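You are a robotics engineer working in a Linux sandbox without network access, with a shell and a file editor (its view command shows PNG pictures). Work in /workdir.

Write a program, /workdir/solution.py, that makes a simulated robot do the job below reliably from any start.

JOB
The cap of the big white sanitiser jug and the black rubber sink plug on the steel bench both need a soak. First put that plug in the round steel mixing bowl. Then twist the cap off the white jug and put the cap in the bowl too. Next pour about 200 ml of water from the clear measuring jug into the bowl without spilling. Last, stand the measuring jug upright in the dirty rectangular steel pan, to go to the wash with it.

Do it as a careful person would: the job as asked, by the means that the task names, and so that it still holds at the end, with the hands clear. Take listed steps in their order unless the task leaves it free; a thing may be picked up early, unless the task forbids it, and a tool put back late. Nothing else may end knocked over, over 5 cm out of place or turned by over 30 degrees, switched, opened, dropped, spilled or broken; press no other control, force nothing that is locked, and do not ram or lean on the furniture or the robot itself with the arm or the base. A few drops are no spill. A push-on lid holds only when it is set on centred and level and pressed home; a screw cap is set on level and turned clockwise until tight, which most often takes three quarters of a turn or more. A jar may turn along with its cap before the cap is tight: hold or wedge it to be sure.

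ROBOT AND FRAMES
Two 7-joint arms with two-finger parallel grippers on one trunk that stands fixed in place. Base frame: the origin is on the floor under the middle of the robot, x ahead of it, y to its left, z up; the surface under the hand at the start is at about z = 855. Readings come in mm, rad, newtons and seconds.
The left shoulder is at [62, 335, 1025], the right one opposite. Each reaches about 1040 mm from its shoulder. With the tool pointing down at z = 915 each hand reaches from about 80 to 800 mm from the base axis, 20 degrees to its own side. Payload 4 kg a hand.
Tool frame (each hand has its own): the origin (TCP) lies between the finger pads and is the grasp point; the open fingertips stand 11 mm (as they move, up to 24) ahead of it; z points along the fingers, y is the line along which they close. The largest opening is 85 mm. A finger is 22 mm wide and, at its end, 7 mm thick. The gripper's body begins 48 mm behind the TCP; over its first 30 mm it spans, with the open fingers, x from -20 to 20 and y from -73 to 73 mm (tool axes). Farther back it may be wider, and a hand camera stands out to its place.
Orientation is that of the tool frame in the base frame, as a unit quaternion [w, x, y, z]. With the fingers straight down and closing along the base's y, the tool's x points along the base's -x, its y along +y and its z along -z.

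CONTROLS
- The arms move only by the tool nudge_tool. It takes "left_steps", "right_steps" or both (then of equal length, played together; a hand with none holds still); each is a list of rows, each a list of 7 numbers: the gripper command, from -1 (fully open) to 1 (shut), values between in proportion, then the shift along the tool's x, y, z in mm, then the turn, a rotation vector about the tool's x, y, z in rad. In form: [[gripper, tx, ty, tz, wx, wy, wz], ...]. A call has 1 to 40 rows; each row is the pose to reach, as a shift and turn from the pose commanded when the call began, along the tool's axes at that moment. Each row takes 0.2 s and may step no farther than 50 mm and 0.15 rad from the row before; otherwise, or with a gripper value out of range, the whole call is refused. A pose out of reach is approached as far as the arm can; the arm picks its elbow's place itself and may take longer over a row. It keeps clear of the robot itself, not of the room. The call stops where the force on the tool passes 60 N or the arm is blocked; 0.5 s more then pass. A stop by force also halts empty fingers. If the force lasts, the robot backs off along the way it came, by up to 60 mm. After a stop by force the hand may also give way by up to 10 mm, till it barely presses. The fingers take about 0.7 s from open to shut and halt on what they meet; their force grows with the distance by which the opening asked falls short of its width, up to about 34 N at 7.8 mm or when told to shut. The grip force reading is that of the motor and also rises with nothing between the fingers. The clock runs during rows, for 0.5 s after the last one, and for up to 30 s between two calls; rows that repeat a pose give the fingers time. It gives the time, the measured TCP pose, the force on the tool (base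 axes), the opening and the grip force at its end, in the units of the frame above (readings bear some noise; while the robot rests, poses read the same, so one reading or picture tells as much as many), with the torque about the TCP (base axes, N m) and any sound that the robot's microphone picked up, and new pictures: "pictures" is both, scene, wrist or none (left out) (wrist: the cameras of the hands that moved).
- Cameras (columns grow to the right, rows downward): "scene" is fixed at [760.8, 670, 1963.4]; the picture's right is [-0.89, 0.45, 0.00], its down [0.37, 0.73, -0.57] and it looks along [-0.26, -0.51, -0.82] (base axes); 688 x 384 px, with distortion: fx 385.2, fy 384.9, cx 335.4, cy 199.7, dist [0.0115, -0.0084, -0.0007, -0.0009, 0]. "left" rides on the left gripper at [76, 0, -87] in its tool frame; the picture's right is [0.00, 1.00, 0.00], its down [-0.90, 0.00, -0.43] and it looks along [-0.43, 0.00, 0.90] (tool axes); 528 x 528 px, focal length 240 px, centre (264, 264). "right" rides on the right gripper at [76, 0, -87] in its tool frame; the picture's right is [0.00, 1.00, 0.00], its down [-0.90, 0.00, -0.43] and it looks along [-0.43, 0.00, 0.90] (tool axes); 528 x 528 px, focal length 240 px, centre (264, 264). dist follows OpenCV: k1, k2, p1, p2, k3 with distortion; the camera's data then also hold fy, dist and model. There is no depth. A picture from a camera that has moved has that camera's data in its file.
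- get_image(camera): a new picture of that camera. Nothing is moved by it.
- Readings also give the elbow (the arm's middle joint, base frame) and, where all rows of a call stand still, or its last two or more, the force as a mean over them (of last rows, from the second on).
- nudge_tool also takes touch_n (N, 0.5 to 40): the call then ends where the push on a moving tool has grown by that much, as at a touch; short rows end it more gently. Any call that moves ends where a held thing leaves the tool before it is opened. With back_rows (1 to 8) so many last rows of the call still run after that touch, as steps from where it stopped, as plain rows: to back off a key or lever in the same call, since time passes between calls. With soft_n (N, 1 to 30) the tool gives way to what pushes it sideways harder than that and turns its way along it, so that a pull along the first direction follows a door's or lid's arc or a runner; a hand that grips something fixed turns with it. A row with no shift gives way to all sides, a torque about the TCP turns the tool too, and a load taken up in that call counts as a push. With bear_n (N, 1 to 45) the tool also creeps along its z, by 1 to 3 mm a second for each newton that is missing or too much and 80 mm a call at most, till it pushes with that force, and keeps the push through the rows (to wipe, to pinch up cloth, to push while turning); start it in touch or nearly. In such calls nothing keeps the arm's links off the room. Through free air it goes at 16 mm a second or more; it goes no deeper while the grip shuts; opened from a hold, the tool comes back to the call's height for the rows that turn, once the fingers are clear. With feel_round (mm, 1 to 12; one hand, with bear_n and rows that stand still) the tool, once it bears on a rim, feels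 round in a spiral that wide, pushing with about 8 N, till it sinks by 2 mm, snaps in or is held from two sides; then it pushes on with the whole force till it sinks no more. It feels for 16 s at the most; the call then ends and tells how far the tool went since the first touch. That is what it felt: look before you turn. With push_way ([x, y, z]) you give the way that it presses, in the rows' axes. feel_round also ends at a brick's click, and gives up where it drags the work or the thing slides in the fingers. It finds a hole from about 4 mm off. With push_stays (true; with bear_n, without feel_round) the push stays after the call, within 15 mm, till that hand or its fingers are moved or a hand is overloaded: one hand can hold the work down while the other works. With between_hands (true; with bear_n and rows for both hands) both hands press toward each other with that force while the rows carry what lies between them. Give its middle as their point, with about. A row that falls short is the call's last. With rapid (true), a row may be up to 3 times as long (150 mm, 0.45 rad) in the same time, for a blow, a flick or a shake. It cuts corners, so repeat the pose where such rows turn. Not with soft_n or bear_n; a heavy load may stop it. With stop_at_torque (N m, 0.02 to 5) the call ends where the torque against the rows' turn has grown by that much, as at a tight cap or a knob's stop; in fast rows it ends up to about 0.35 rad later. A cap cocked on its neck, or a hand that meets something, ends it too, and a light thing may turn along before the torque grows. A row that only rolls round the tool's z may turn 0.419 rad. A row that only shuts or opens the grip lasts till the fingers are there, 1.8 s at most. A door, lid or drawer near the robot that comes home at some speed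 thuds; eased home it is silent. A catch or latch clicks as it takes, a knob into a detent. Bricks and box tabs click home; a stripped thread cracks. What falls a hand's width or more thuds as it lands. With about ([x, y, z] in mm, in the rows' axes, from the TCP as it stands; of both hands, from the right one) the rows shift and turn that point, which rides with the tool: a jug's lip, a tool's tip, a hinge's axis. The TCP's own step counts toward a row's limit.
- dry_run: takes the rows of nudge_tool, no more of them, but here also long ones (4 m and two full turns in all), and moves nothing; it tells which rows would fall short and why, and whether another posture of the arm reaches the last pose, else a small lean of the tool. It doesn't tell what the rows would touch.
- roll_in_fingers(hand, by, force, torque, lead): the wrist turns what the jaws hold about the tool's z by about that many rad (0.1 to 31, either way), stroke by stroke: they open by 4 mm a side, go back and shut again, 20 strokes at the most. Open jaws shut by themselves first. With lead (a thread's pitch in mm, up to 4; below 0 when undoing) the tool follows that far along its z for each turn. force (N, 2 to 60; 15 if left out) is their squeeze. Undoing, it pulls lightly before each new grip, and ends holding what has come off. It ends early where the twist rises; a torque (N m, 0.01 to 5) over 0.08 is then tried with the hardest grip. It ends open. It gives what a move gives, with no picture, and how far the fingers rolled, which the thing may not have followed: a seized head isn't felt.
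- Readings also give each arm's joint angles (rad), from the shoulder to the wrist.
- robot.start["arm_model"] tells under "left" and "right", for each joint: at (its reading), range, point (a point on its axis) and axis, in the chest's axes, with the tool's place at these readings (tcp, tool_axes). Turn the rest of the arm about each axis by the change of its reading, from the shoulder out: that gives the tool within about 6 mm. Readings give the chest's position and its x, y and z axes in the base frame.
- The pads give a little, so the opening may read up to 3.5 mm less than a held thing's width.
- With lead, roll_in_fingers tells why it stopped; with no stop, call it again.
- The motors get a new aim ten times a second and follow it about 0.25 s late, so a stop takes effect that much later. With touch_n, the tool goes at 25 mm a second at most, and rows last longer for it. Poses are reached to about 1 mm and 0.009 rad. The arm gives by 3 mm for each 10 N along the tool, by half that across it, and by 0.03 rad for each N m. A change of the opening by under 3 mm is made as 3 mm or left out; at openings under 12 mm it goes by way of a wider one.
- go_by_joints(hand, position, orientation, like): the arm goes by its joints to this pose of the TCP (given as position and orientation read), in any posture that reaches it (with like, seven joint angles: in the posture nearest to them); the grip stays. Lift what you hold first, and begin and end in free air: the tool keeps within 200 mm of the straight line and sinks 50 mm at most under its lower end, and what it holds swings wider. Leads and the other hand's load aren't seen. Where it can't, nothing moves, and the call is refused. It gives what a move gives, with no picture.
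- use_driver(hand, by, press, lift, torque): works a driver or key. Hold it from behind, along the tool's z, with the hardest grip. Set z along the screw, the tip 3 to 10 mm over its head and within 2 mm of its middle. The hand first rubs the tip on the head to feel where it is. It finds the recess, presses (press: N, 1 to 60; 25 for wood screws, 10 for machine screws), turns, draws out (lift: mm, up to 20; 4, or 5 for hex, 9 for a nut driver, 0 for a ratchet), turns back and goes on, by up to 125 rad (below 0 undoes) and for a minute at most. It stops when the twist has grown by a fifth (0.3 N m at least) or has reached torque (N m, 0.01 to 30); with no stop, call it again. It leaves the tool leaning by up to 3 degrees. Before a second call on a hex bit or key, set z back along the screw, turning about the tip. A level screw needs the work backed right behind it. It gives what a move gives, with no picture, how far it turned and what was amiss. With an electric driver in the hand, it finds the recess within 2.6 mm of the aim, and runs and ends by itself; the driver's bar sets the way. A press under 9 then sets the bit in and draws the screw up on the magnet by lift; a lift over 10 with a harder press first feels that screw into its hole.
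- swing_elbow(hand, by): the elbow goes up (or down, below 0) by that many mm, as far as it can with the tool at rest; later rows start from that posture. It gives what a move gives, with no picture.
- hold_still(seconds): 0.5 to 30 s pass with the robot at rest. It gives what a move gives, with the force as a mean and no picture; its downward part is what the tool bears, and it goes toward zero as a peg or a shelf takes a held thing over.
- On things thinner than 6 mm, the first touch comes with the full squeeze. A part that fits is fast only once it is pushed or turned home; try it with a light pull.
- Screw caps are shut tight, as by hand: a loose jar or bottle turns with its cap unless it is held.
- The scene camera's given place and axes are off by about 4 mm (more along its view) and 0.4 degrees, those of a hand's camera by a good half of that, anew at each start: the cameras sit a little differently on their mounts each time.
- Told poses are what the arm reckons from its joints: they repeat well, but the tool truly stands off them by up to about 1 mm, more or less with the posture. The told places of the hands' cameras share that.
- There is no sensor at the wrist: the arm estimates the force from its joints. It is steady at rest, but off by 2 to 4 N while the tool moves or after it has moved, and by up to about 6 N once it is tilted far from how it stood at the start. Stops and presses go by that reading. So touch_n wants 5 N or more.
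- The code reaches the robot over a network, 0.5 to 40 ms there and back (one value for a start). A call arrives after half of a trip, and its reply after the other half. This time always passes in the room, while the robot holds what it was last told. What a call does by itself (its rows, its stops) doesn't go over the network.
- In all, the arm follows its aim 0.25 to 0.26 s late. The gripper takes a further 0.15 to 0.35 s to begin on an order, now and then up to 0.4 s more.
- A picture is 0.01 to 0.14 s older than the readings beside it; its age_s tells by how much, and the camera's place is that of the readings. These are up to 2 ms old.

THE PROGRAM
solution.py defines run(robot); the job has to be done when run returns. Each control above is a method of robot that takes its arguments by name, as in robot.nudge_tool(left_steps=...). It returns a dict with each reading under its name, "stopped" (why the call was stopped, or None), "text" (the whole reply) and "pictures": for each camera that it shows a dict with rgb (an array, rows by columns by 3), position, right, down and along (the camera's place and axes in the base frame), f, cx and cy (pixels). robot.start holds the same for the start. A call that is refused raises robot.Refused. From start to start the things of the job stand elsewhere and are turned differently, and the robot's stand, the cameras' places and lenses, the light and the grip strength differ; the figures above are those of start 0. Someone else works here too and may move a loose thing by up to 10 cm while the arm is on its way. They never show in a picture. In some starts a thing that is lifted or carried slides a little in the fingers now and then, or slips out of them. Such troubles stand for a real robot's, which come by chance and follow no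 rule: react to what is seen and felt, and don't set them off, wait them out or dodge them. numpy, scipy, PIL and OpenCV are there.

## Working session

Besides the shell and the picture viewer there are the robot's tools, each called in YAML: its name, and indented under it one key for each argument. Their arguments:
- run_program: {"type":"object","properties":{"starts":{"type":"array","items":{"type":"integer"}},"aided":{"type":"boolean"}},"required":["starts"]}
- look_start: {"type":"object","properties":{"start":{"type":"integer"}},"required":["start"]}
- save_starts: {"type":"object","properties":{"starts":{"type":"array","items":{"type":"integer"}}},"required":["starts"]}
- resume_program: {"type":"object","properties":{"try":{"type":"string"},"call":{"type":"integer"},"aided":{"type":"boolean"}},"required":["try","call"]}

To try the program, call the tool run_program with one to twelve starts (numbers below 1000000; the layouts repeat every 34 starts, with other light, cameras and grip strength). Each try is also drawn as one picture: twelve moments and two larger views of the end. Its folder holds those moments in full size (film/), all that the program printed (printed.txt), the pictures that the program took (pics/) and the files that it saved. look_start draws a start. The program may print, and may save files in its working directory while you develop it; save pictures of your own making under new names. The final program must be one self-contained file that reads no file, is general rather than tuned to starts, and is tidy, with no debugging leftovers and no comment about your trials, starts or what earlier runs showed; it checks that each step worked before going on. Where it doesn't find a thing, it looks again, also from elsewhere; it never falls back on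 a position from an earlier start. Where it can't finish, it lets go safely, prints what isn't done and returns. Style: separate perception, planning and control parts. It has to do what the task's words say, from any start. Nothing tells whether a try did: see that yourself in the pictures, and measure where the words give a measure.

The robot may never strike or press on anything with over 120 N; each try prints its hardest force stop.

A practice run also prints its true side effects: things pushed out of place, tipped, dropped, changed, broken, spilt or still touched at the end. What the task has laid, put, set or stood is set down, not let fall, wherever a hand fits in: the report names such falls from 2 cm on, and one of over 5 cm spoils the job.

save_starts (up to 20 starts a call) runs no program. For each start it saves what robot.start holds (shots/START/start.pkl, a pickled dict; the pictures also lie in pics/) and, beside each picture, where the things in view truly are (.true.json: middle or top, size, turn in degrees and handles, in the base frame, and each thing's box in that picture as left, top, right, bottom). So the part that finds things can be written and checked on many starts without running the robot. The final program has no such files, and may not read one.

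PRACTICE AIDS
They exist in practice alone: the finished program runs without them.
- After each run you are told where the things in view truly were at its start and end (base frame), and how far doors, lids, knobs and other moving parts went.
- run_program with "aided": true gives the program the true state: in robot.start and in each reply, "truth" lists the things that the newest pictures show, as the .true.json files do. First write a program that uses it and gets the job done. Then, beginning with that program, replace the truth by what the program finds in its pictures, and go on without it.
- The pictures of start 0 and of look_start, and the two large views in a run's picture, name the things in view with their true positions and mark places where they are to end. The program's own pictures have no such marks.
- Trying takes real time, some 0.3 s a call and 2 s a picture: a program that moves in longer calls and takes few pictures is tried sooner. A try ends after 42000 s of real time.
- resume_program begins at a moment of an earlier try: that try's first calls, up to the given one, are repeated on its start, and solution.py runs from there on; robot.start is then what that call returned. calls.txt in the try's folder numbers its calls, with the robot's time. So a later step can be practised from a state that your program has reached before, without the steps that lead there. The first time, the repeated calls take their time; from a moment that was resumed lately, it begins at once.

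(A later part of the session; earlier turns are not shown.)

run_program:
  starts: [2,3,4,9,13,19]
  aided: true

```text
start 2: the program ran to its end; ended at 96 s after 43 calls; force stops 0; side effects: measuring jug tipped; measuring jug is still touched; picture: runs/014_start2/film.png
truly, at the start (base frame, mm): sink plug middle [458.0, 565.0, 871.0], turned 68.0 degrees; steel mixing bowl middle [467.0, -30.0, 917.0], turned -90.0 degrees; white sanitiser jug middle [366.0, 353.0, 1001.0], turned 165.0 degrees; lid middle [367.0, 355.0, 1143.0], turned 165.0 degrees; measuring jug middle [347.0, -265.0, 927.0], turned -90.0 degrees; gastro pan top [575.0, -522.0, 859.0], turned -86.0 degrees
truly, at the end (base frame, mm): sink plug middle [458.0, 565.0, 871.0], turned 68.0 degrees; steel mixing bowl middle [467.0, -30.0, 917.0], turned -90.0 degrees; white sanitiser jug middle [366.0, 353.0, 1001.0], turned 165.0 degrees; lid middle [367.0, 355.0, 1143.0], turned 165.0 degrees; measuring jug middle [682.0, -559.0, 1097.0], turned 157.0 degrees; gastro pan top [575.0, -522.0, 859.0], turned -86.0 degrees; steam pan middle [575.0, -522.0, 905.0], turned -86.0 degrees; dial middle [950.0, -610.0, 903.0], turned to 0.0 degrees (shut 0.0, open 355.0); kitchen timer middle [950.0, -610.0, 872.0], turned -90.0 degrees; colander middle [940.0, -530.0, 1472.0], turned -90.0 degrees
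truly, parts that move: cutlery drawer slides from 0 (shut) to 400 (open) mm: 0 at the start, 0 to 0 on the way, 0 at the end; dial turns from 0 (shut) to 355 (open) degrees: 0 at the start, 0 to 0 on the way, 0 at the end
level 51.0 held [42.81  0.52] V 356

start 3: the program ran to its end; ended at 97 s after 43 calls; force stops 0; side effects: measuring jug tipped; measuring jug is still touched; picture: runs/014_start3/film.png
truly, at the start (base frame, mm): sink plug middle [450.0, 592.0, 871.0], turned -92.0 degrees; steel mixing bowl middle [505.0, 65.0, 917.0], turned 7.0 degrees; white sanitiser jug middle [440.0, 402.0, 1001.0], turned -68.0 degrees; lid middle [438.0, 401.0, 1143.0], turned -68.0 degrees; measuring jug middle [397.0, -179.0, 927.0], turned -89.0 degrees; gastro pan top [503.0, -506.0, 859.0], turned 173.0 degrees; steam pan middle [503.0, -506.0, 905.0], turned 173.0 degrees
truly, at the end (base frame, mm): sink plug middle [450.0, 592.0, 871.0], turned -92.0 degrees; steel mixing bowl middle [505.0, 65.0, 917.0], turned 7.0 degrees; white sanitiser jug middle [440.0, 402.0, 1001.0], turned -68.0 degrees; lid middle [438.0, 401.0, 1143.0], turned -68.0 degrees; measuring jug middle [611.0, -547.0, 1095.0], turned 157.0 degrees; gastro pan top [503.0, -506.0, 859.0], turned 173.0 degrees; steam pan middle [503.0, -506.0, 905.0], turned 173.0 degrees; dial middle [900.0, -560.0, 903.0], turned to 0.0 degrees (shut 0.0, open 355.0); kitchen timer middle [900.0, -560.0, 872.0], turned -90.0 degrees
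truly, parts that move: cutlery drawer slides from 0 (shut) to 400 (open) mm: 0 at the start, 0 to 0 on the way, 0 at the end; utensil drawer slides from 0 (shut) to 400 (open) mm: 0 at the start, 0 to 0 on the way, 0 at the end; dial turns from 0 (shut) to 355 (open) degrees: 0 at the start, 0 to 0 on the way, 0 at the end
level 38.44 held [37.56  0.6 ] V 254

start 4: the program ran to its end; ended at 98 s after 43 calls; force stops 0; side effects: measuring jug tipped; measuring jug is still touched; picture: runs/014_start4/film.png
truly, at the start (base frame, mm): sink plug middle [497.0, 699.0, 871.0], turned -95.0 degrees; steel mixing bowl middle [476.0, 44.0, 917.0], turned 138.0 degrees; white sanitiser jug middle [595.0, 528.0, 1001.0], turned -2.0 degrees; lid middle [595.0, 526.0, 1143.0], turned -2.0 degrees; measuring jug middle [452.0, -265.0, 927.0], turned -96.0 degrees; gastro pan top [710.0, -339.0, 859.0], turned -90.0 degrees; steam pan middle [710.0, -339.0, 905.0], turned -90.0 degrees
truly, at the end (base frame, mm): sink plug middle [497.0, 699.0, 871.0], turned -95.0 degrees; steel mixing bowl middle [476.0, 44.0, 917.0], turned 138.0 degrees; white sanitiser jug middle [595.0, 528.0, 1001.0], turned -2.0 degrees; lid middle [595.0, 526.0, 1143.0], turned -2.0 degrees; measuring jug middle [819.0, -339.0, 1094.0], turned -176.0 degrees; gastro pan top [710.0, -339.0, 859.0], turned -90.0 degrees; steam pan middle [710.0, -339.0, 905.0], turned -90.0 degrees; worn grey pad middle [915.0, -259.0, 858.0], turned -90.0 degrees; dial middle [950.0, -510.0, 903.0], turned to 0.0 degrees (shut 0.0, open 355.0); colander middle [940.0, -430.0, 1472.0], turned -90.0 degrees; kitchen timer middle [950.0, -510.0, 872.0], turned -90.0 degrees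; box of nitrile gloves middle [940.0, -120.0, 1443.0], turned -90.0 degrees; scouring pad middle [750.0, -19.0, 860.0], turned -90.0 degrees
truly, parts that move: cutlery drawer slides from 0 (shut) to 400 (open) mm: 0 at the start, 0 to 0 on the way, 0 at the end; dial turns from 0 (shut) to 355 (open) degrees: 0 at the start, 0 to 0 on the way, 0 at the end; sanitiser pump slides from 0 (shut) to 20 (open) mm: -0 at the start, -0 to -0 on the way, -0 at the end
level 49.44 held [45.81  0.69] V 343

start 9: the program ran to its end; ended at 103 s after 43 calls; force stops 0; side effects: measuring jug tipped; measuring jug is still touched; picture: runs/014_start9/film.png
truly, at the start (base frame, mm): sink plug middle [436.0, 585.0, 871.0], turned -6.0 degrees; steel mixing bowl middle [444.0, 145.0, 917.0], turned 161.0 degrees; white sanitiser jug middle [480.0, 416.0, 1001.0], turned 72.0 degrees; lid middle [482.0, 415.0, 1143.0], turned 72.0 degrees; measuring jug middle [349.0, -146.0, 927.0], turned -140.0 degrees; gastro pan top [651.0, -335.0, 859.0], turned 90.0 degrees; steam pan middle [651.0, -335.0, 905.0], turned 90.0 degrees
truly, at the end (base frame, mm): sink plug middle [436.0, 585.0, 871.0], turned -6.0 degrees; steel mixing bowl middle [444.0, 145.0, 917.0], turned 161.0 degrees; white sanitiser jug middle [480.0, 416.0, 1001.0], turned 72.0 degrees; lid middle [482.0, 415.0, 1143.0], turned 72.0 degrees; measuring jug middle [761.0, -334.0, 1095.0], turned -175.0 degrees; gastro pan top [651.0, -335.0, 859.0], turned 90.0 degrees; steam pan middle [651.0, -335.0, 905.0], turned 90.0 degrees; worn grey pad middle [865.0, -247.0, 858.0], turned -90.0 degrees; colander middle [890.0, -480.0, 1472.0], turned -90.0 degrees; box of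 nitrile gloves middle [890.0, -170.0, 1443.0], turned -90.0 degrees; kitchen timer middle [900.0, -560.0, 872.0], turned -90.0 degrees; sanitiser pump middle [881.0, 40.0, 1074.0], slid to -0.0 (shut 0.0, open 20.0); scouring pad middle [700.0, -7.0, 860.0], turned -90.0 degrees
truly, parts that move: cutlery drawer slides from 0 (shut) to 400 (open) mm: 0 at the start, 0 to 0 on the way, 0 at the end; utensil drawer slides from 0 (shut) to 400 (open) mm: 0 at the start, 0 to 0 on the way, 0 at the end; dial turns from 0 (shut) to 355 (open) degrees: 0 at the start, 0 to 0 on the way, 0 at the end; sanitiser pump slides from 0 (shut) to 20 (open) mm: -0 at the start, -0 to -0 on the way, -0 at the end
level 45.38 held [41.69  0.68] V 310

start 13: the program ran to its end; ended at 101 s after 43 calls; force stops 0; side effects: measuring jug tipped; measuring jug is still touched; picture: runs/014_start13/film.png
truly, at the start (base frame, mm): sink plug middle [392.0, 657.0, 871.0], turned 90.0 degrees; steel mixing bowl middle [472.0, 104.0, 917.0], turned -8.0 degrees; white sanitiser jug middle [452.0, 364.0, 1001.0], turned 57.0 degrees; lid middle [454.0, 363.0, 1143.0], turned 57.0 degrees; measuring jug middle [562.0, -195.0, 927.0], turned -128.0 degrees; gastro pan top [642.0, -512.0, 859.0], turned 161.0 degrees
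truly, at the end (base frame, mm): sink plug middle [392.0, 657.0, 871.0], turned 90.0 degrees; steel mixing bowl middle [472.0, 104.0, 917.0], turned -8.0 degrees; white sanitiser jug middle [452.0, 364.0, 1001.0], turned 57.0 degrees; lid middle [454.0, 363.0, 1143.0], turned 57.0 degrees; measuring jug middle [751.0, -548.0, 1094.0], turned 169.0 degrees; gastro pan top [642.0, -512.0, 859.0], turned 161.0 degrees; steam pan middle [642.0, -512.0, 905.0], turned 161.0 degrees; dial middle [950.0, -560.0, 903.0], turned to 0.0 degrees (shut 0.0, open 355.0); colander middle [940.0, -480.0, 1472.0], turned -90.0 degrees
truly, parts that move: cutlery drawer slides from 0 (shut) to 400 (open) mm: 0 at the start, 0 to 0 on the way, 0 at the end; utensil drawer slides from 0 (shut) to 400 (open) mm: 0 at the start, 0 to 0 on the way, 0 at the end; dial turns from 0 (shut) to 355 (open) degrees: 0 at the start, 0 to 0 on the way, 0 at the end
level 48.69 held [45.31  0.6 ] V 337

start 19: the program ran to its end; ended at 106 s after 44 calls; force stops 0; side effects: measuring jug tipped; measuring jug is still touched; picture: runs/014_start19/film.png
truly, at the start (base frame, mm): sink plug middle [355.0, 665.0, 871.0], turned 3.0 degrees; steel mixing bowl middle [519.0, 107.0, 917.0], turned -17.0 degrees; white sanitiser jug middle [475.0, 405.0, 1001.0], turned -116.0 degrees; lid middle [473.0, 406.0, 1143.0], turned -116.0 degrees; measuring jug middle [521.0, -188.0, 927.0], turned 150.0 degrees; gastro pan top [594.0, -521.0, 859.0], turned 7.0 degrees; steam pan middle [594.0, -521.0, 905.0], turned 7.0 degrees
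truly, at the end (base frame, mm): sink plug middle [355.0, 665.0, 871.0], turned 3.0 degrees; steel mixing bowl middle [519.0, 107.0, 917.0], turned -17.0 degrees; white sanitiser jug middle [475.0, 405.0, 1001.0], turned -116.0 degrees; lid middle [473.0, 406.0, 1143.0], turned -116.0 degrees; measuring jug middle [697.0, -559.0, 1093.0], turned 157.0 degrees; gastro pan top [594.0, -521.0, 859.0], turned 7.0 degrees; steam pan middle [594.0, -521.0, 905.0], turned 7.0 degrees; colander middle [940.0, -480.0, 1472.0], turned -90.0 degrees
truly, parts that move: cutlery drawer slides from 0 (shut) to 400 (open) mm: 0 at the start, 0 to 0 on the way, 0 at the end; utensil drawer slides from 0 (shut) to 400 (open) mm: 0 at the start, 0 to 0 on the way, 0 at the end; sanitiser pump slides from 0 (shut) to 20 (open) mm: -0 at the start, -0 to -0 on the way, -0 at the end
level 40.75 held [37.88  0.55] V 272
```

```bash
cd /workdir; ls; ls src dev runs | head -120
```

```text
dev
pics
runs
shots
solution.py
src
start0
tab.py
view
dev:
cam.py
crop.py
ds.py
e1.py
e2.py
e3.py
e4.py
e5.py
lib.py
mk.sh
mont.py
o0.txt
o1.txt
slip.py
t1.py
t10.py
t11.py
t12.py
t13.py
t14.py
t15.py
t2.py
t3.py
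t4.py
t5.py
t6.py
t7.py
t8.py
t9.py

runs:
003_start0
004_start0
005_start0
005_start1
005_start2
006_start2
006_start3
006_start4
006_start5
006_start6
006_start7
007_start2
007_start3
007_start4
007_start5
007_start6
007_start7
007_start8
007_start9
008_start0
009_start0
010_start0
011_start0
011_start4
012_start1
012_start2
012_start3
012_start4
012_start5
012_start6
012_start7
012_start8
013_start10
013_start11
013_start12
013_start13
013_start14
013_start15
013_start16
013_start17
013_start18
013_start19
013_start20
013_start9
014_start13
014_start19
014_start2
014_start3
014_start4
014_start9

src:
a_head.py
b1_view.py
b2_find.py
b3_jug.py
build.sh
c2_pour.py
c_plan.py
d_control.py
e_job.py
stage1.py
z_dump.py
z_log.py
```

```bash
cd /workdir/src; wc -l *.py; cat a_head.py b1_view.py
```

```text
  122 a_head.py
  110 b1_view.py
  211 b2_find.py
  108 b3_jug.py
   67 c2_pour.py
  125 c_plan.py
  115 d_control.py
  468 e_job.py
   91 stage1.py
    8 z_dump.py
   37 z_log.py
 1462 total
"""Put the sink plug and the sanitiser jug's cap in the mixing bowl, pour 200 ml of water
on them and stand the measuring jug in the dirty pan.

The left hand does the plug and the cap, the right hand the measuring jug.
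Units are mm, rad, N and ml, in the robot's base frame, unless a name says otherwise.
"""
import copy
from dataclasses import dataclass

import cv2
import numpy as np
from scipy.spatial.transform import Rotation

# ======================================================================================
# The robot and the things of the job
# ======================================================================================

UP = np.array([0.0, 0.0, 1.0])
SHOULDER = {"left": np.array([62.0, 335.0, 1025.0]), "right": np.array([62.0, -335.0, 1025.0])}
UPPER_ARM, FOREARM, WRIST_TO_TCP = 420.8, 314.3, 309.5
FULL_OPENING = 85.0
CAMERA_IN_TOOL = np.array([76.0, 0.0, -87.0])
CAMERA_PITCH = np.arctan2(0.43, 0.90)

BENCH = 855.0
PLUG_RADIUS, KNOB_WIDTH = 53.0, 24.0
BOWL_RADIUS, BOWL_HEIGHT, BOWL_FLOOR = 129.0, 125.0, 4.0
SANITISER_RADIUS, SANITISER_HEIGHT, SANITISER_WEIGHT = 75.0, 296.0, 13.0
CAP_RADIUS, CAP_HEIGHT = 22.0, 16.0
JUG_HEIGHT, JUG_RIM_RADIUS, JUG_FOOT_RADIUS, JUG_HANDLE = 145.0, 60.0, 49.8, 100.0
PAN_HEIGHT, PAN_FLOOR = 100.0, 4.0

# The measuring jug's own axes: x points to its handle and z up its middle, from its foot.
# It is pinched from above, one finger inside its wall and one outside its handle.
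JUG_LIP = np.array([-71.0, 0.0, JUG_HEIGHT])
JUG_GRIP, JUG_GRIP_WIDTH = np.array([77.0, 0.0, 116.0]), 49.0

POUR_ML = 200.0


class Failure(Exception):
    """A step cannot be finished."""


@dataclass
class Thing:
    """Where a thing stands: the foot of its axis, and the heading of its handle or long side."""
    foot: np.ndarray
    yaw: float = 0.0
    score: float = 0.0

    def at(self, height):
        return self.foot + height * UP


@dataclass
class Pose:
    """A pose of the TCP; the columns of `axes` are the tool's x, y and z."""
    point: np.ndarray
    axes: np.ndarray

    def shifted(self, by):
        return Pose(self.point + by, self.axes)

    def at_height(self, z):
        return self.shifted((z - self.point[2]) * UP)

    def wrist(self):
        return self.point - WRIST_TO_TCP * self.axes[:, 2]


@dataclass
class HeldJug:
    """The measuring jug's place in the tool frame: its foot, and its own axes as columns."""
    foot: np.ndarray
    axes: np.ndarray

    def pose_for(self, own_point, place, axes):
        """The tool pose that turns the jug to `axes` and has one of its points at `place`."""
        tool = axes @ self.axes.T
        return Pose(place - axes @ own_point - tool @ self.foot, tool)

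    def upright(self, foot, yaw):
        return self.pose_for(np.zeros(3), foot, turned(yaw * UP))

    def in_base(self, points, tool):
        return tool.point + (self.foot + points @ self.axes.T) @ tool.axes.T

    def tilt(self, tool):
        """How far the jug is tipped toward its spout."""
        axes = tool.axes @ self.axes
        return np.arctan2(axes[2, 0], axes[2, 2])


def heading(angle):
    return np.array([np.cos(angle), np.sin(angle), 0.0])


def azimuth(vector):
    return np.arctan2(vector[1], vector[0])


def flat_distance(a, b):
    return np.hypot(a[0] - b[0], a[1] - b[1])


def wrap(angle):
    return (angle + np.pi) % (2 * np.pi) - np.pi


def unit(vector):
    return vector / np.linalg.norm(vector, axis=-1, keepdims=True)


def turned(rotation_vector):
    return Rotation.from_rotvec(rotation_vector).as_matrix()


def turn_of(matrix):
    return Rotation.from_matrix(matrix).as_rotvec()


# ======================================================================================
# Perception: pictures and outlines
# ======================================================================================

COARSE, FINE = 2.2, 1.2


class View:
    """A hand camera's picture, with its geometry, its edges and the part that the gripper hides."""

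    def __init__(self, picture, tool, opening):
        self.rgb = np.asarray(picture["rgb"], np.float32)
        self.eye = np.asarray(picture["position"], float)
        self.axes = np.array([picture["right"], picture["down"], picture["along"]], float)
        self.focal = np.array([picture["f"], picture.get("fy", picture["f"])])
        self.centre = np.array([picture["cx"], picture["cy"]]) - 0.5
        self.tool = tool
        self.open = np.pad(np.ones(np.subtract(self.rgb.shape[:2], 2), bool), 1)
        self.hide_gripper(opening)
        self.smooth = cv2.GaussianBlur(self.rgb, (0, 0), 0.8)
        gradient = np.dstack([cv2.Sobel(self.smooth, cv2.CV_32F, 1, 0), cv2.Sobel(self.smooth, cv2.CV_32F, 0, 1)]) / 8
        across, down = gradient[..., :3], gradient[..., 3:]
        energy = (gradient ** 2).sum(axis=2)
        doubled = np.dstack([(across ** 2 - down ** 2).sum(axis=2), 2 * (across * down).sum(axis=2)])
        doubled /= (energy + 2 * np.median(energy[self.open]) + 2)[..., None]
        self.grain = {blur: cv2.GaussianBlur(doubled, (0, 0), blur) for blur in (COARSE, FINE)}
        self.usual_light = np.median(self.smooth[self.open])
        red, green, blue = np.moveaxis(self.smooth, 2, 0)
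        self.tint = (((green + blue) / 2 - red) / (self.smooth.mean(axis=2) + 10))[..., None]

    def project(self, points):
        local = (points - self.eye) @ self.axes.T
        return self.centre + self.focal * local[..., :2] / np.maximum(local[..., 2:], 1.0)

    def hide(self, points):
        """Leave out the pixels that the hull of these points covers."""
        hull = cv2.convexHull(np.clip(self.project(points), -5000, 5000).round().astype(np.int32))
        self.open = cv2.fillConvexPoly(self.open.astype(np.uint8), hull, 0).astype(bool)

    def hide_gripper(self, opening):
        half, tip = opening / 2, 26 - 12 * (opening / FULL_OPENING) ** 2
        finger = [(13, half - 2, tip), (13, half + 10, tip), (13, half - 2, tip - 42), (13, half + 12, tip - 42)]
        links = [(14, half - 2, tip - 42), (14, half + 27, tip - 42), (21, half - 2, tip - 56), (14, 75, -58),
                 (21, 10, -75), (14, 80, -75)]
        body = [(20, 0, -51), (20, 22, -51), (36, 0, -72), (36, 42, -72), (36, 0, -82), (36, 42, -82)]
        for part in (finger, links, body):
            for side in (1, -1):
                corners = np.array([(sign * x, side * y, z) for x, y, z in part for sign in (1, -1)])
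                self.hide(self.tool.point + corners @ self.tool.axes.T)

    def sample(self, image, pixels):
        """An image's values at the pixels, and whether these show the room."""
        columns, rows = np.moveaxis(np.clip(pixels, 0, np.array(self.open.shape[::-1]) - 1.001), -1, 0)
        left, top = columns.astype(int), rows.astype(int)
        u, v = (columns - left)[..., None], (rows - top)[..., None]
        values = ((1 - v) * ((1 - u) * image[top, left] + u * image[top, left + 1])
                  + v * ((1 - u) * image[top + 1, left] + u * image[top + 1, left + 1]))
        return values, self.open[top, left] & self.open[top + 1, left + 1]

    def colours(self, points):
        return self.sample(self.smooth, self.project(points))

    def edges(self, outline, blur):
        """How well an edge in the picture runs along each piece of an outline, and which pieces are seen."""
        ends = self.project(outline)
        along = ends[..., 1, :] - ends[..., 0, :]
        doubled = np.stack([along[..., 1] ** 2 - along[..., 0] ** 2, -2 * along[..., 0] * along[..., 1]], axis=-1)
        grain, seen = self.sample(self.grain[blur], ends.mean(axis=-2))
        return (grain * doubled).sum(axis=-1) / ((along ** 2).sum(axis=-1) + 1e-9), seen

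    def tint_step(self, outline):
        """How much bluer it is just inside each piece of an anticlockwise outline seen from above."""
        ends = self.project(outline)
        inward = 1.3 * unit((ends[..., 1, :] - ends[..., 0, :])[..., ::-1] * [1, -1] + 1e-9)
        inside, seen = self.sample(self.tint, ends.mean(axis=-2) + inward)
        outside, also_seen = self.sample(self.tint, ends.mean(axis=-2) - inward)
        return np.tanh((inside - outside)[..., 0] / 0.05), seen & also_seen


def pieces(points):
    """An outline: the short pieces between a curve's points."""
    return np.stack([points[:-1], points[1:]], axis=1)


def ring(radius, height, count=48, start=0.0, end=2 * np.pi):
    angles = np.linspace(start, end, count + 1)
    return np.column_stack([radius * np.cos(angles), radius * np.sin(angles), np.full(count + 1, height)])


def line(start, end, count):
    return pieces(np.linspace(start, end, count + 1))


def mean_of_seen(samples):
    """The mean of (values, seen) pairs over their last axis, drawn toward 0 where little is seen."""
    values, seen = (np.concatenate(part, axis=-1) for part in zip(*samples))
    return (values * seen).sum(axis=-1) / (0.9 * seen.sum(axis=-1) + 0.1 * seen.shape[-1])


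def match(views, outline, blur):
    return mean_of_seen([view.edges(outline, blur) for view in views])


def placed(points, places):
    """A thing's own points in the base frame, for each place (x, y, z, yaw)."""
    places = np.reshape(places, (-1, 4) + (1,) * (points.ndim - 1))
    x, y, z, yaw = (places[:, i] for i in range(4))
    cos, sin = np.cos(yaw), np.sin(yaw)
    return np.stack([x + cos * points[..., 0] - sin * points[..., 1],
                     y + sin * points[..., 0] + cos * points[..., 1], z + points[..., 2]], axis=-1)
```

```bash
cd /workdir/src; cat b2_find.py b3_jug.py
```

```text
# ======================================================================================
# Perception: finding the things
# ======================================================================================

WORK_AREA = ((310.0, 780.0), (-680.0, 790.0))


def rectangle(half_length, half_width, height, corner=25.0):
    sides = [([-half_length + corner, sign * half_width, height], [half_length - corner, sign * half_width, height])
             for sign in (1, -1)]
    sides += [([sign * half_length, -half_width + corner, height], [sign * half_length, half_width - corner, height])
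              for sign in (1, -1)]
    return np.vstack([line(*side, 6) for side in sides])


def jug_rim(count):
    """The measuring jug's rim, drawn out into the spout on the side opposite the handle."""
    points = ring(1.0, JUG_HEIGHT - 1.5, count)
    spout = np.exp(-(np.degrees(wrap(np.arctan2(points[:, 1], points[:, 0]) - np.pi)) / 19.0) ** 2)
    points[:, :2] *= (58.9 + 11.5 * spout)[:, None]
    points[:, 2] += 1.5 * spout
    return points


PLUG_EDGE = pieces(ring(PLUG_RADIUS - 0.5, 3.0, 32))
PLUG_FACE = np.stack([ring(radius, 6.0, 16)[:-1] for radius in (32.0, 39.0, 46.0)])
PLUG_SURROUND = ring(PLUG_RADIUS + 7, 0.0, 16)[:-1]
BOWL_EDGE = pieces(ring(BOWL_RADIUS - 3, BOWL_HEIGHT - 4))
SANITISER_EDGE = pieces(ring(SANITISER_RADIUS, 174.0, 32))
SANITISER_TOP = np.vstack([ring(55.0, 185.0, 8)[:-1], ring(25.0, 230.0, 4)[:-1]])
SANITISER_HANDLE = np.vstack([line([38, side, 244], [62, side, 241], 4) for side in (9, -9)])
CAP_EDGE = pieces(ring(CAP_RADIUS, SANITISER_HEIGHT - 1.5, 24))
LOOSE_CAP_EDGE = pieces(ring(CAP_RADIUS, CAP_HEIGHT - 2, 24))
LOOSE_CAP_FACE = np.vstack([ring(radius, CAP_HEIGHT, 8)[:-1] for radius in (6.0, 14.0)])
LOOSE_CAP_SURROUND = ring(CAP_RADIUS + 9, CAP_HEIGHT, 12)[:-1]
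PAN_EDGE = np.vstack([rectangle(147.0, 117.0, PAN_HEIGHT), rectangle(162.0, 132.0, PAN_HEIGHT)])
PAN_MOUTH = np.array([[x, y, PAN_HEIGHT] for x in (-125, -60, 0, 60, 125) for y in (-95, 0, 95)], float)
JUG_ROUND_EDGE = np.vstack([pieces(ring(JUG_RIM_RADIUS - 1.5, JUG_HEIGHT - 1.5, 32)),
                            pieces(ring(50.5, 42.0, 16)), pieces(ring(50.0, 9.0, 16))])
WATER_AND_SURROUND = np.stack([ring(radius, 42.0, 12)[:-1] for radius in (40.0, 60.0)])
JUG_RIM_EDGE = pieces(jug_rim(72))
JUG_HANDLE_EDGE = np.vstack([line(start, end, count) for side in (9, -9) for start, end, count in (
    ([62, side, 136], [80, side, 133], 4), ([94, side, 105], [94, side, 45], 4))])


def brightness(colours):
    return colours.mean(axis=-1)


def saturation(colours):
    return np.ptp(colours, axis=-1) / (colours.max(axis=-1) + 10)


def plug_merit(views, places, blur):
    """A round edge with even, dark rubber inside it."""
    rubber = []
    for view in views:
        face, face_seen = view.colours(placed(PLUG_FACE, places))
        surround, seen = view.colours(placed(PLUG_SURROUND, places))
        light, outside = brightness(face).max(axis=1), brightness(surround)
        dark = np.clip(4 * (outside - light) / (outside + light + 1), -1, 1)
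        even = np.clip(1.3 - 3 * np.ptp(brightness(face), axis=1) / (light + 10), 0, 1)
        grey = np.clip(2 - 5 * saturation(face).max(axis=1), 0, 1)
        rubber.append((dark * even * grey, seen & face_seen.all(axis=1)))
    return 0.7 * match(views, placed(PLUG_EDGE, places), blur) + 0.3 * mean_of_seen(rubber)


def bowl_merit(views, places, blur):
    return match(views, placed(BOWL_EDGE, places), blur)


def sanitiser_merit(views, places, blur):
    """The shoulder's and the cap's round edges, with white between them."""
    white = []
    for view in views:
        colours, seen = view.colours(placed(SANITISER_TOP, places))
        ratio = colours.min(axis=-1) / view.usual_light
        white.append((np.clip(4 * (ratio - 1), 0, 1), seen))
    edges = match(views, placed(np.vstack([SANITISER_EDGE, CAP_EDGE]), places), blur)
    return edges * (0.5 + 0.5 * mean_of_seen(white))


def loose_cap_merit(views, places, blur):
    """The cap by itself: a small round edge, evenly white inside."""
    white = []
    for view in views:
        face, face_seen = view.colours(placed(LOOSE_CAP_FACE, places))
        surround, seen = view.colours(placed(LOOSE_CAP_SURROUND, places))
        inside, outside = face.min(axis=(1, 2))[:, None], brightness(surround)
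        white.append((np.clip(6 * (inside - outside) / (inside + outside + 1), 0, 1), seen & face_seen.all(axis=1)[:, None]))
    return match(views, placed(LOOSE_CAP_EDGE, places), blur) * (0.4 + 0.6 * mean_of_seen(white))


def pan_merit(views, places, blur):
    """A rectangular rim round a brown inside."""
    brown = []
    for view in views:
        colours, seen = view.colours(placed(PAN_MOUTH, places))
        brown.append((np.clip(4 * (colours[..., 0] - colours[..., 2]) / (colours[..., 0] + 10), 0, 1), seen))
    return match(views, placed(PAN_EDGE, places), blur) * (0.4 + 0.6 * mean_of_seen(brown))


def round_jug_merit(views, places, blur):
    """The measuring jug whichever way it is turned: round edges, with bluish water inside."""
    water = []
    for view in views:
        tints, seen = view.sample(view.tint, view.project(placed(WATER_AND_SURROUND, places)))
        water.append((np.tanh((tints[:, 0, :, 0] - tints[:, 1, :, 0]) / 0.03), seen.all(axis=1)))
    return match(views, placed(JUG_ROUND_EDGE, places), blur) * (0.6 + 0.4 * mean_of_seen(water))


def jug_merit(views, places, blur):
    return match(views, placed(np.vstack([JUG_RIM_EDGE, JUG_HANDLE_EDGE]), places), blur)


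def grid(*axes):
    return np.stack(np.meshgrid(*axes, indexing="ij"), axis=-1).reshape(-1, len(axes))


def climb(merit, start, steps, rounds=5):
    """The nearby best of a function of rows of numbers, by steps that halve; and its value."""
    best, moves = np.array(start, float), grid(*([0.0, -step, step] if step else [0.0] for step in steps))
    for _ in range(rounds):
        for _ in range(6):
            values = merit(best + moves)
            best = best + moves[values.argmax()]
            if values.argmax() == 0:
                break
        moves = moves / 2
    return best, values.max()


def search(views, merit, places, turn):
    """The best of many places (x, y, z, yaw), refined; its yaw by steps of `turn`, its height from two views on."""
    values = np.concatenate([merit(views, part, COARSE) for part in np.array_split(places, len(places) // 3000 + 1)])
    found = []
    for _ in range(4):
        start = places[values.argmax()]
        values[(np.hypot(*(places[:, :2] - start[:2]).T) < 15) & (np.abs(wrap(places[:, 3] - start[3])) < 0.3)] = -1
        near, _ = climb(lambda rows: merit(views, rows, COARSE), start, (3.0, 3.0, 0, turn), 2)
        found.append(climb(lambda rows: merit(views, rows, FINE) - 0.01 * np.maximum(abs(rows[:, 2] - start[2]) - 6, 0),
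                           near, (1.5, 1.5, 1.5 * (len(views) > 1), turn / 3), 4))
    place, score = max(found, key=lambda pair: pair[1])
    return Thing(np.append(place[:2], places[0, 2]), place[3], score)


@dataclass
class Finder:
    """How a thing is looked for: its merit, the least that counts as seen, and the yaws that differ."""
    merit: object
    least: float
    step: float
    yaws: tuple = (0.0,)

    def best(self, views, near=None, reach=120.0, z=BENCH, keep_off=()):
        """The likeliest place, near a point or on the whole bench, off the circles (middle, radius) given."""
        if near is None:
            spans = [np.arange(low, high, self.step) for low, high in WORK_AREA]
        else:
            step = min(self.step, max(reach / 20, self.step / 2))
            spans = [middle + step * np.arange(-(reach // step), reach // step + 1) for middle in near[:2]]
        places = grid(*spans, [z], self.yaws)
        for middle, radius in keep_off:
            places = places[np.hypot(*(places[:, :2] - middle[:2]).T) > radius]
        return search(views, self.merit, places, (self.yaws[-1] - self.yaws[0]) / len(self.yaws) / 2)

    def find(self, views, *where, **options):
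        thing = self.best(views, *where, **options)
        return thing if thing.score >= self.least else None


FINDERS = {
    "bowl": Finder(bowl_merit, 0.45, 7.0),
    "sanitiser": Finder(sanitiser_merit, 0.30, 6.0),
    "pan": Finder(pan_merit, 0.38, 14.0, tuple(np.radians(np.arange(0, 180, 10)))),
    "plug": Finder(plug_merit, 0.52, 7.0),
    "jug": Finder(round_jug_merit, 0.24, 6.0),
    "cap": Finder(loose_cap_merit, 0.62, 4.0),
}
TURNED_JUG = Finder(jug_merit, 0.36, 6.0, tuple(np.radians(np.arange(0, 360, 5))))
BULK = {"bowl": np.vstack([ring(BOWL_RADIUS + 4, BOWL_HEIGHT, 24), ring(95.0, 30.0, 12)]),
        "sanitiser": np.vstack([ring(SANITISER_RADIUS + 3, height, 16) for height in (0.0, 200.0)]
                               + [ring(CAP_RADIUS + 3, SANITISER_HEIGHT, 8)])}


def without_bulk(views, things):
    """The views with the bowl and the sanitiser jug left out, for the sake of what stands behind them."""
    views = [copy.copy(view) for view in views]
    for name in BULK.keys() & things.keys():
        for view in views:
            view.hide(things[name].foot + BULK[name])
    return views


def sanitiser_yaw(views, foot):
    """The heading of the sanitiser jug's handle, or None where it doesn't show."""
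    places = grid(*foot[:, None], np.radians(np.arange(0, 360, 2)))
    values = match(views, placed(SANITISER_HANDLE, places), COARSE)
    return places[values.argmax(), 3] if values.max() > 0.2 else None


def without_camera_offset(views, sightings):
    """A place from its sightings at several rolls of the hand, and how far they disagree.

    The camera's offset on its mount turns with the hand, so it can be told from the place.
    """
    design = np.vstack([np.hstack([np.eye(2), view.tool.axes[:2, :2]]) for view in views])
    seen = np.concatenate([thing.foot[:2] for thing in sightings])
    solution = np.linalg.lstsq(design, seen, rcond=None)[0]
    misfit = max(np.abs(design @ solution - seen).max(), np.linalg.norm(solution[2:]) - 7)
    return np.append(solution[:2], BENCH), misfit
# ======================================================================================
# Perception: the water, and the measuring jug in the hand
# ======================================================================================

WATER_EDGE = pieces(ring(1.0, 0.0, 72))
FINGERTIP_ON_WALL = np.array([54.0, 0.0, 96.0])
HELD_CLEARLY = 0.36


def inner_radius(height):
    return 47.7 + 0.068 * height


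def water_merit(views, discs):
    """How clearly the water's bluish top shows as each level disc (x, y, z, radius)."""
    edges = discs[:, None, None, :3] + discs[:, 3, None, None, None] * WATER_EDGE
    return mean_of_seen([view.tint_step(edges) for view in views])


def standing_level(views, jug):
    """The water's height in the standing jug, from views to either side of it, and how clearly it shows."""
    rim, _ = climb(lambda rows: match(views, placed(JUG_RIM_EDGE, rows), FINE), [*jug.foot, jug.yaw], (1, 1, 2, 0.02))
    discs = np.array([[*(rim[:3] + level * UP), inner_radius(level)] for level in np.arange(4.0, 110.0)])
    disc, score = climb(lambda rows: water_merit(views, rows), discs[water_merit(views, discs).argmax()], (1, 1, 1, 0.5))
    return disc[2] - rim[2], score


def held_level(view, held):
    """The water's height in the jug that hangs upright in the hand, and how clearly it shows."""
    def merit(rows):
        middles = held.in_base(rows[:, 2:] * UP, view.tool) + rows * [1, 1, 0]
        discs = np.column_stack([middles, inner_radius(rows[:, 2])])
        return water_merit([view], discs) - 0.02 * (rows[:, :2] ** 2).sum(axis=1)

    rows = grid([0.0], [0.0], np.arange(4.0, 110.0))
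    best, score = climb(merit, rows[merit(rows).argmax()], (0.5, 0.5, 0.5), 4)
    return best[2], score


def held_outline(eye):
    """The measuring jug's edges as a camera close above its handle sees them, in the jug's own axes."""
    facing, near_side = azimuth(eye), np.sign(eye[1])
    flare = (JUG_RIM_RADIUS - JUG_FOOT_RADIUS) / JUG_HEIGHT
    half = np.arccos(np.clip((JUG_FOOT_RADIUS + flare * eye[2]) / np.hypot(*eye[:2]), -1, 1))
    walls = [line(*((JUG_FOOT_RADIUS + flare * z) * heading(facing + off) + z * UP for z in (8, 115)), 20)
             for off in (half, -half)]
    foot = ring(JUG_FOOT_RADIUS, -0.5, 20, facing - half, facing + half)
    floor = ring(50.0, 9.0, 24, facing + 1.7, facing + 2 * np.pi - 1.7)
    rim = jug_rim(96)
    across = 0.8 * unit(np.cross(np.gradient(rim, axis=0), rim - eye))
    handle = [line([63, -8 * near_side, 137.6], [84, -8 * near_side, 137.6], 10),
              line([63, 8 * near_side, 129.4], [84, 8 * near_side, 129.4], 10),
              line([88.7, 0, 30], [88.7, 0, 80], 8), line([100.4, 0, 30], [100.4, 0, 66], 8)]
    return np.vstack(walls + handle + [pieces(curve) for curve in (foot, floor, rim + across, rim - across)])


def fit_held_jug(view, held, spread, guesses):
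    """The jug's place in the hand that fits the view best, and how well.

    Changes from `held` are rows of a shift and a turn about the inner fingertip, in the jug's own axes;
    `spread` is their likely size, and the search starts from the best of `guesses`.
    """
    def changed(change):
        turn = turned(change[3:])
        return HeldJug(held.foot + held.axes @ (change[:3] + FINGERTIP_ON_WALL - turn @ FINGERTIP_ON_WALL), held.axes @ turn)

    def moved(outline, changes):
        own = np.einsum("nij,pkj->npki", turned(changes[:, 3:]), outline - FINGERTIP_ON_WALL)
        return held.in_base(own + FINGERTIP_ON_WALL + changes[:, None, None, :3], view.tool)

    def improved(start, blur, step, rounds):
        jug = changed(start)
        outline = held_outline(jug.axes.T @ (view.tool.axes.T @ (view.eye - view.tool.point) - jug.foot))
        outline = outline[view.edges(jug.in_base(outline, view.tool), blur)[1]]
        # Step along the combinations of changes that each shift the outline by about a pixel.
        pixels = view.project(moved(outline, start + np.vstack([np.zeros(6), np.diag(spread) / 100])))
        normals = unit(pixels[0, :, 1] - pixels[0, :, 0])[:, ::-1] * [1, -1]
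        shifts = 100 * ((pixels[1:] - pixels[0]).mean(axis=2) * normals).sum(axis=2)
        weights, directions = np.linalg.eigh(shifts @ shifts.T / len(outline) + 0.5 * np.eye(6))
        basis = (directions / np.sqrt(weights)).T * spread

        def merit(rows):
            changes = start + rows @ basis
            return match([view], moved(outline, changes), blur) - 0.006 * ((changes / spread) ** 2).sum(axis=1)

        best, score = climb(merit, np.zeros(6), [step] * 6, rounds)
        return start + best @ basis, score

    outline = held_outline(held.axes.T @ (view.tool.axes.T @ (view.eye - view.tool.point) - held.foot))
    values = match([view], moved(outline, guesses), COARSE)
    rough, _ = max((improved(guesses[i], COARSE, 1.0, 1) for i in np.argsort(-values)[:3]), key=lambda pair: pair[1])
    change, score = improved(rough, FINE, 0.5, 3)
    return changed(change), score


def see_gripped_jug(view, jug):
    """The standing jug's place in the fingers that are round it, and how well it shows there."""
    side = np.sign(heading(jug.yaw) @ view.tool.axes[:, 1])
    axes = np.array([[0.0, side, 0.0], [side, 0.0, 0.0], [0.0, 0.0, -1.0]])
    offsets = np.arange(-6.0, 6.1, 1.5)
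    spread = np.array([4.0, 6.0, 4.0, 0.004, 0.004, 0.03])
    return fit_held_jug(view, HeldJug(-axes @ JUG_GRIP, axes), spread, grid(offsets, offsets, offsets, [0], [0], [0]))


def see_carried_jug(view, gripped):
    """The jug's place in the hand, where it may have slid and tipped since it was gripped."""
    guesses = grid([0], [0], np.arange(-36.0, 3.0), [0], np.radians(np.arange(-8.0, 8.0, 0.5)), [0])
    return fit_held_jug(view, gripped, np.array([0.7, 2.0, 20.0, 0.02, 0.1, 0.05]), guesses)
```

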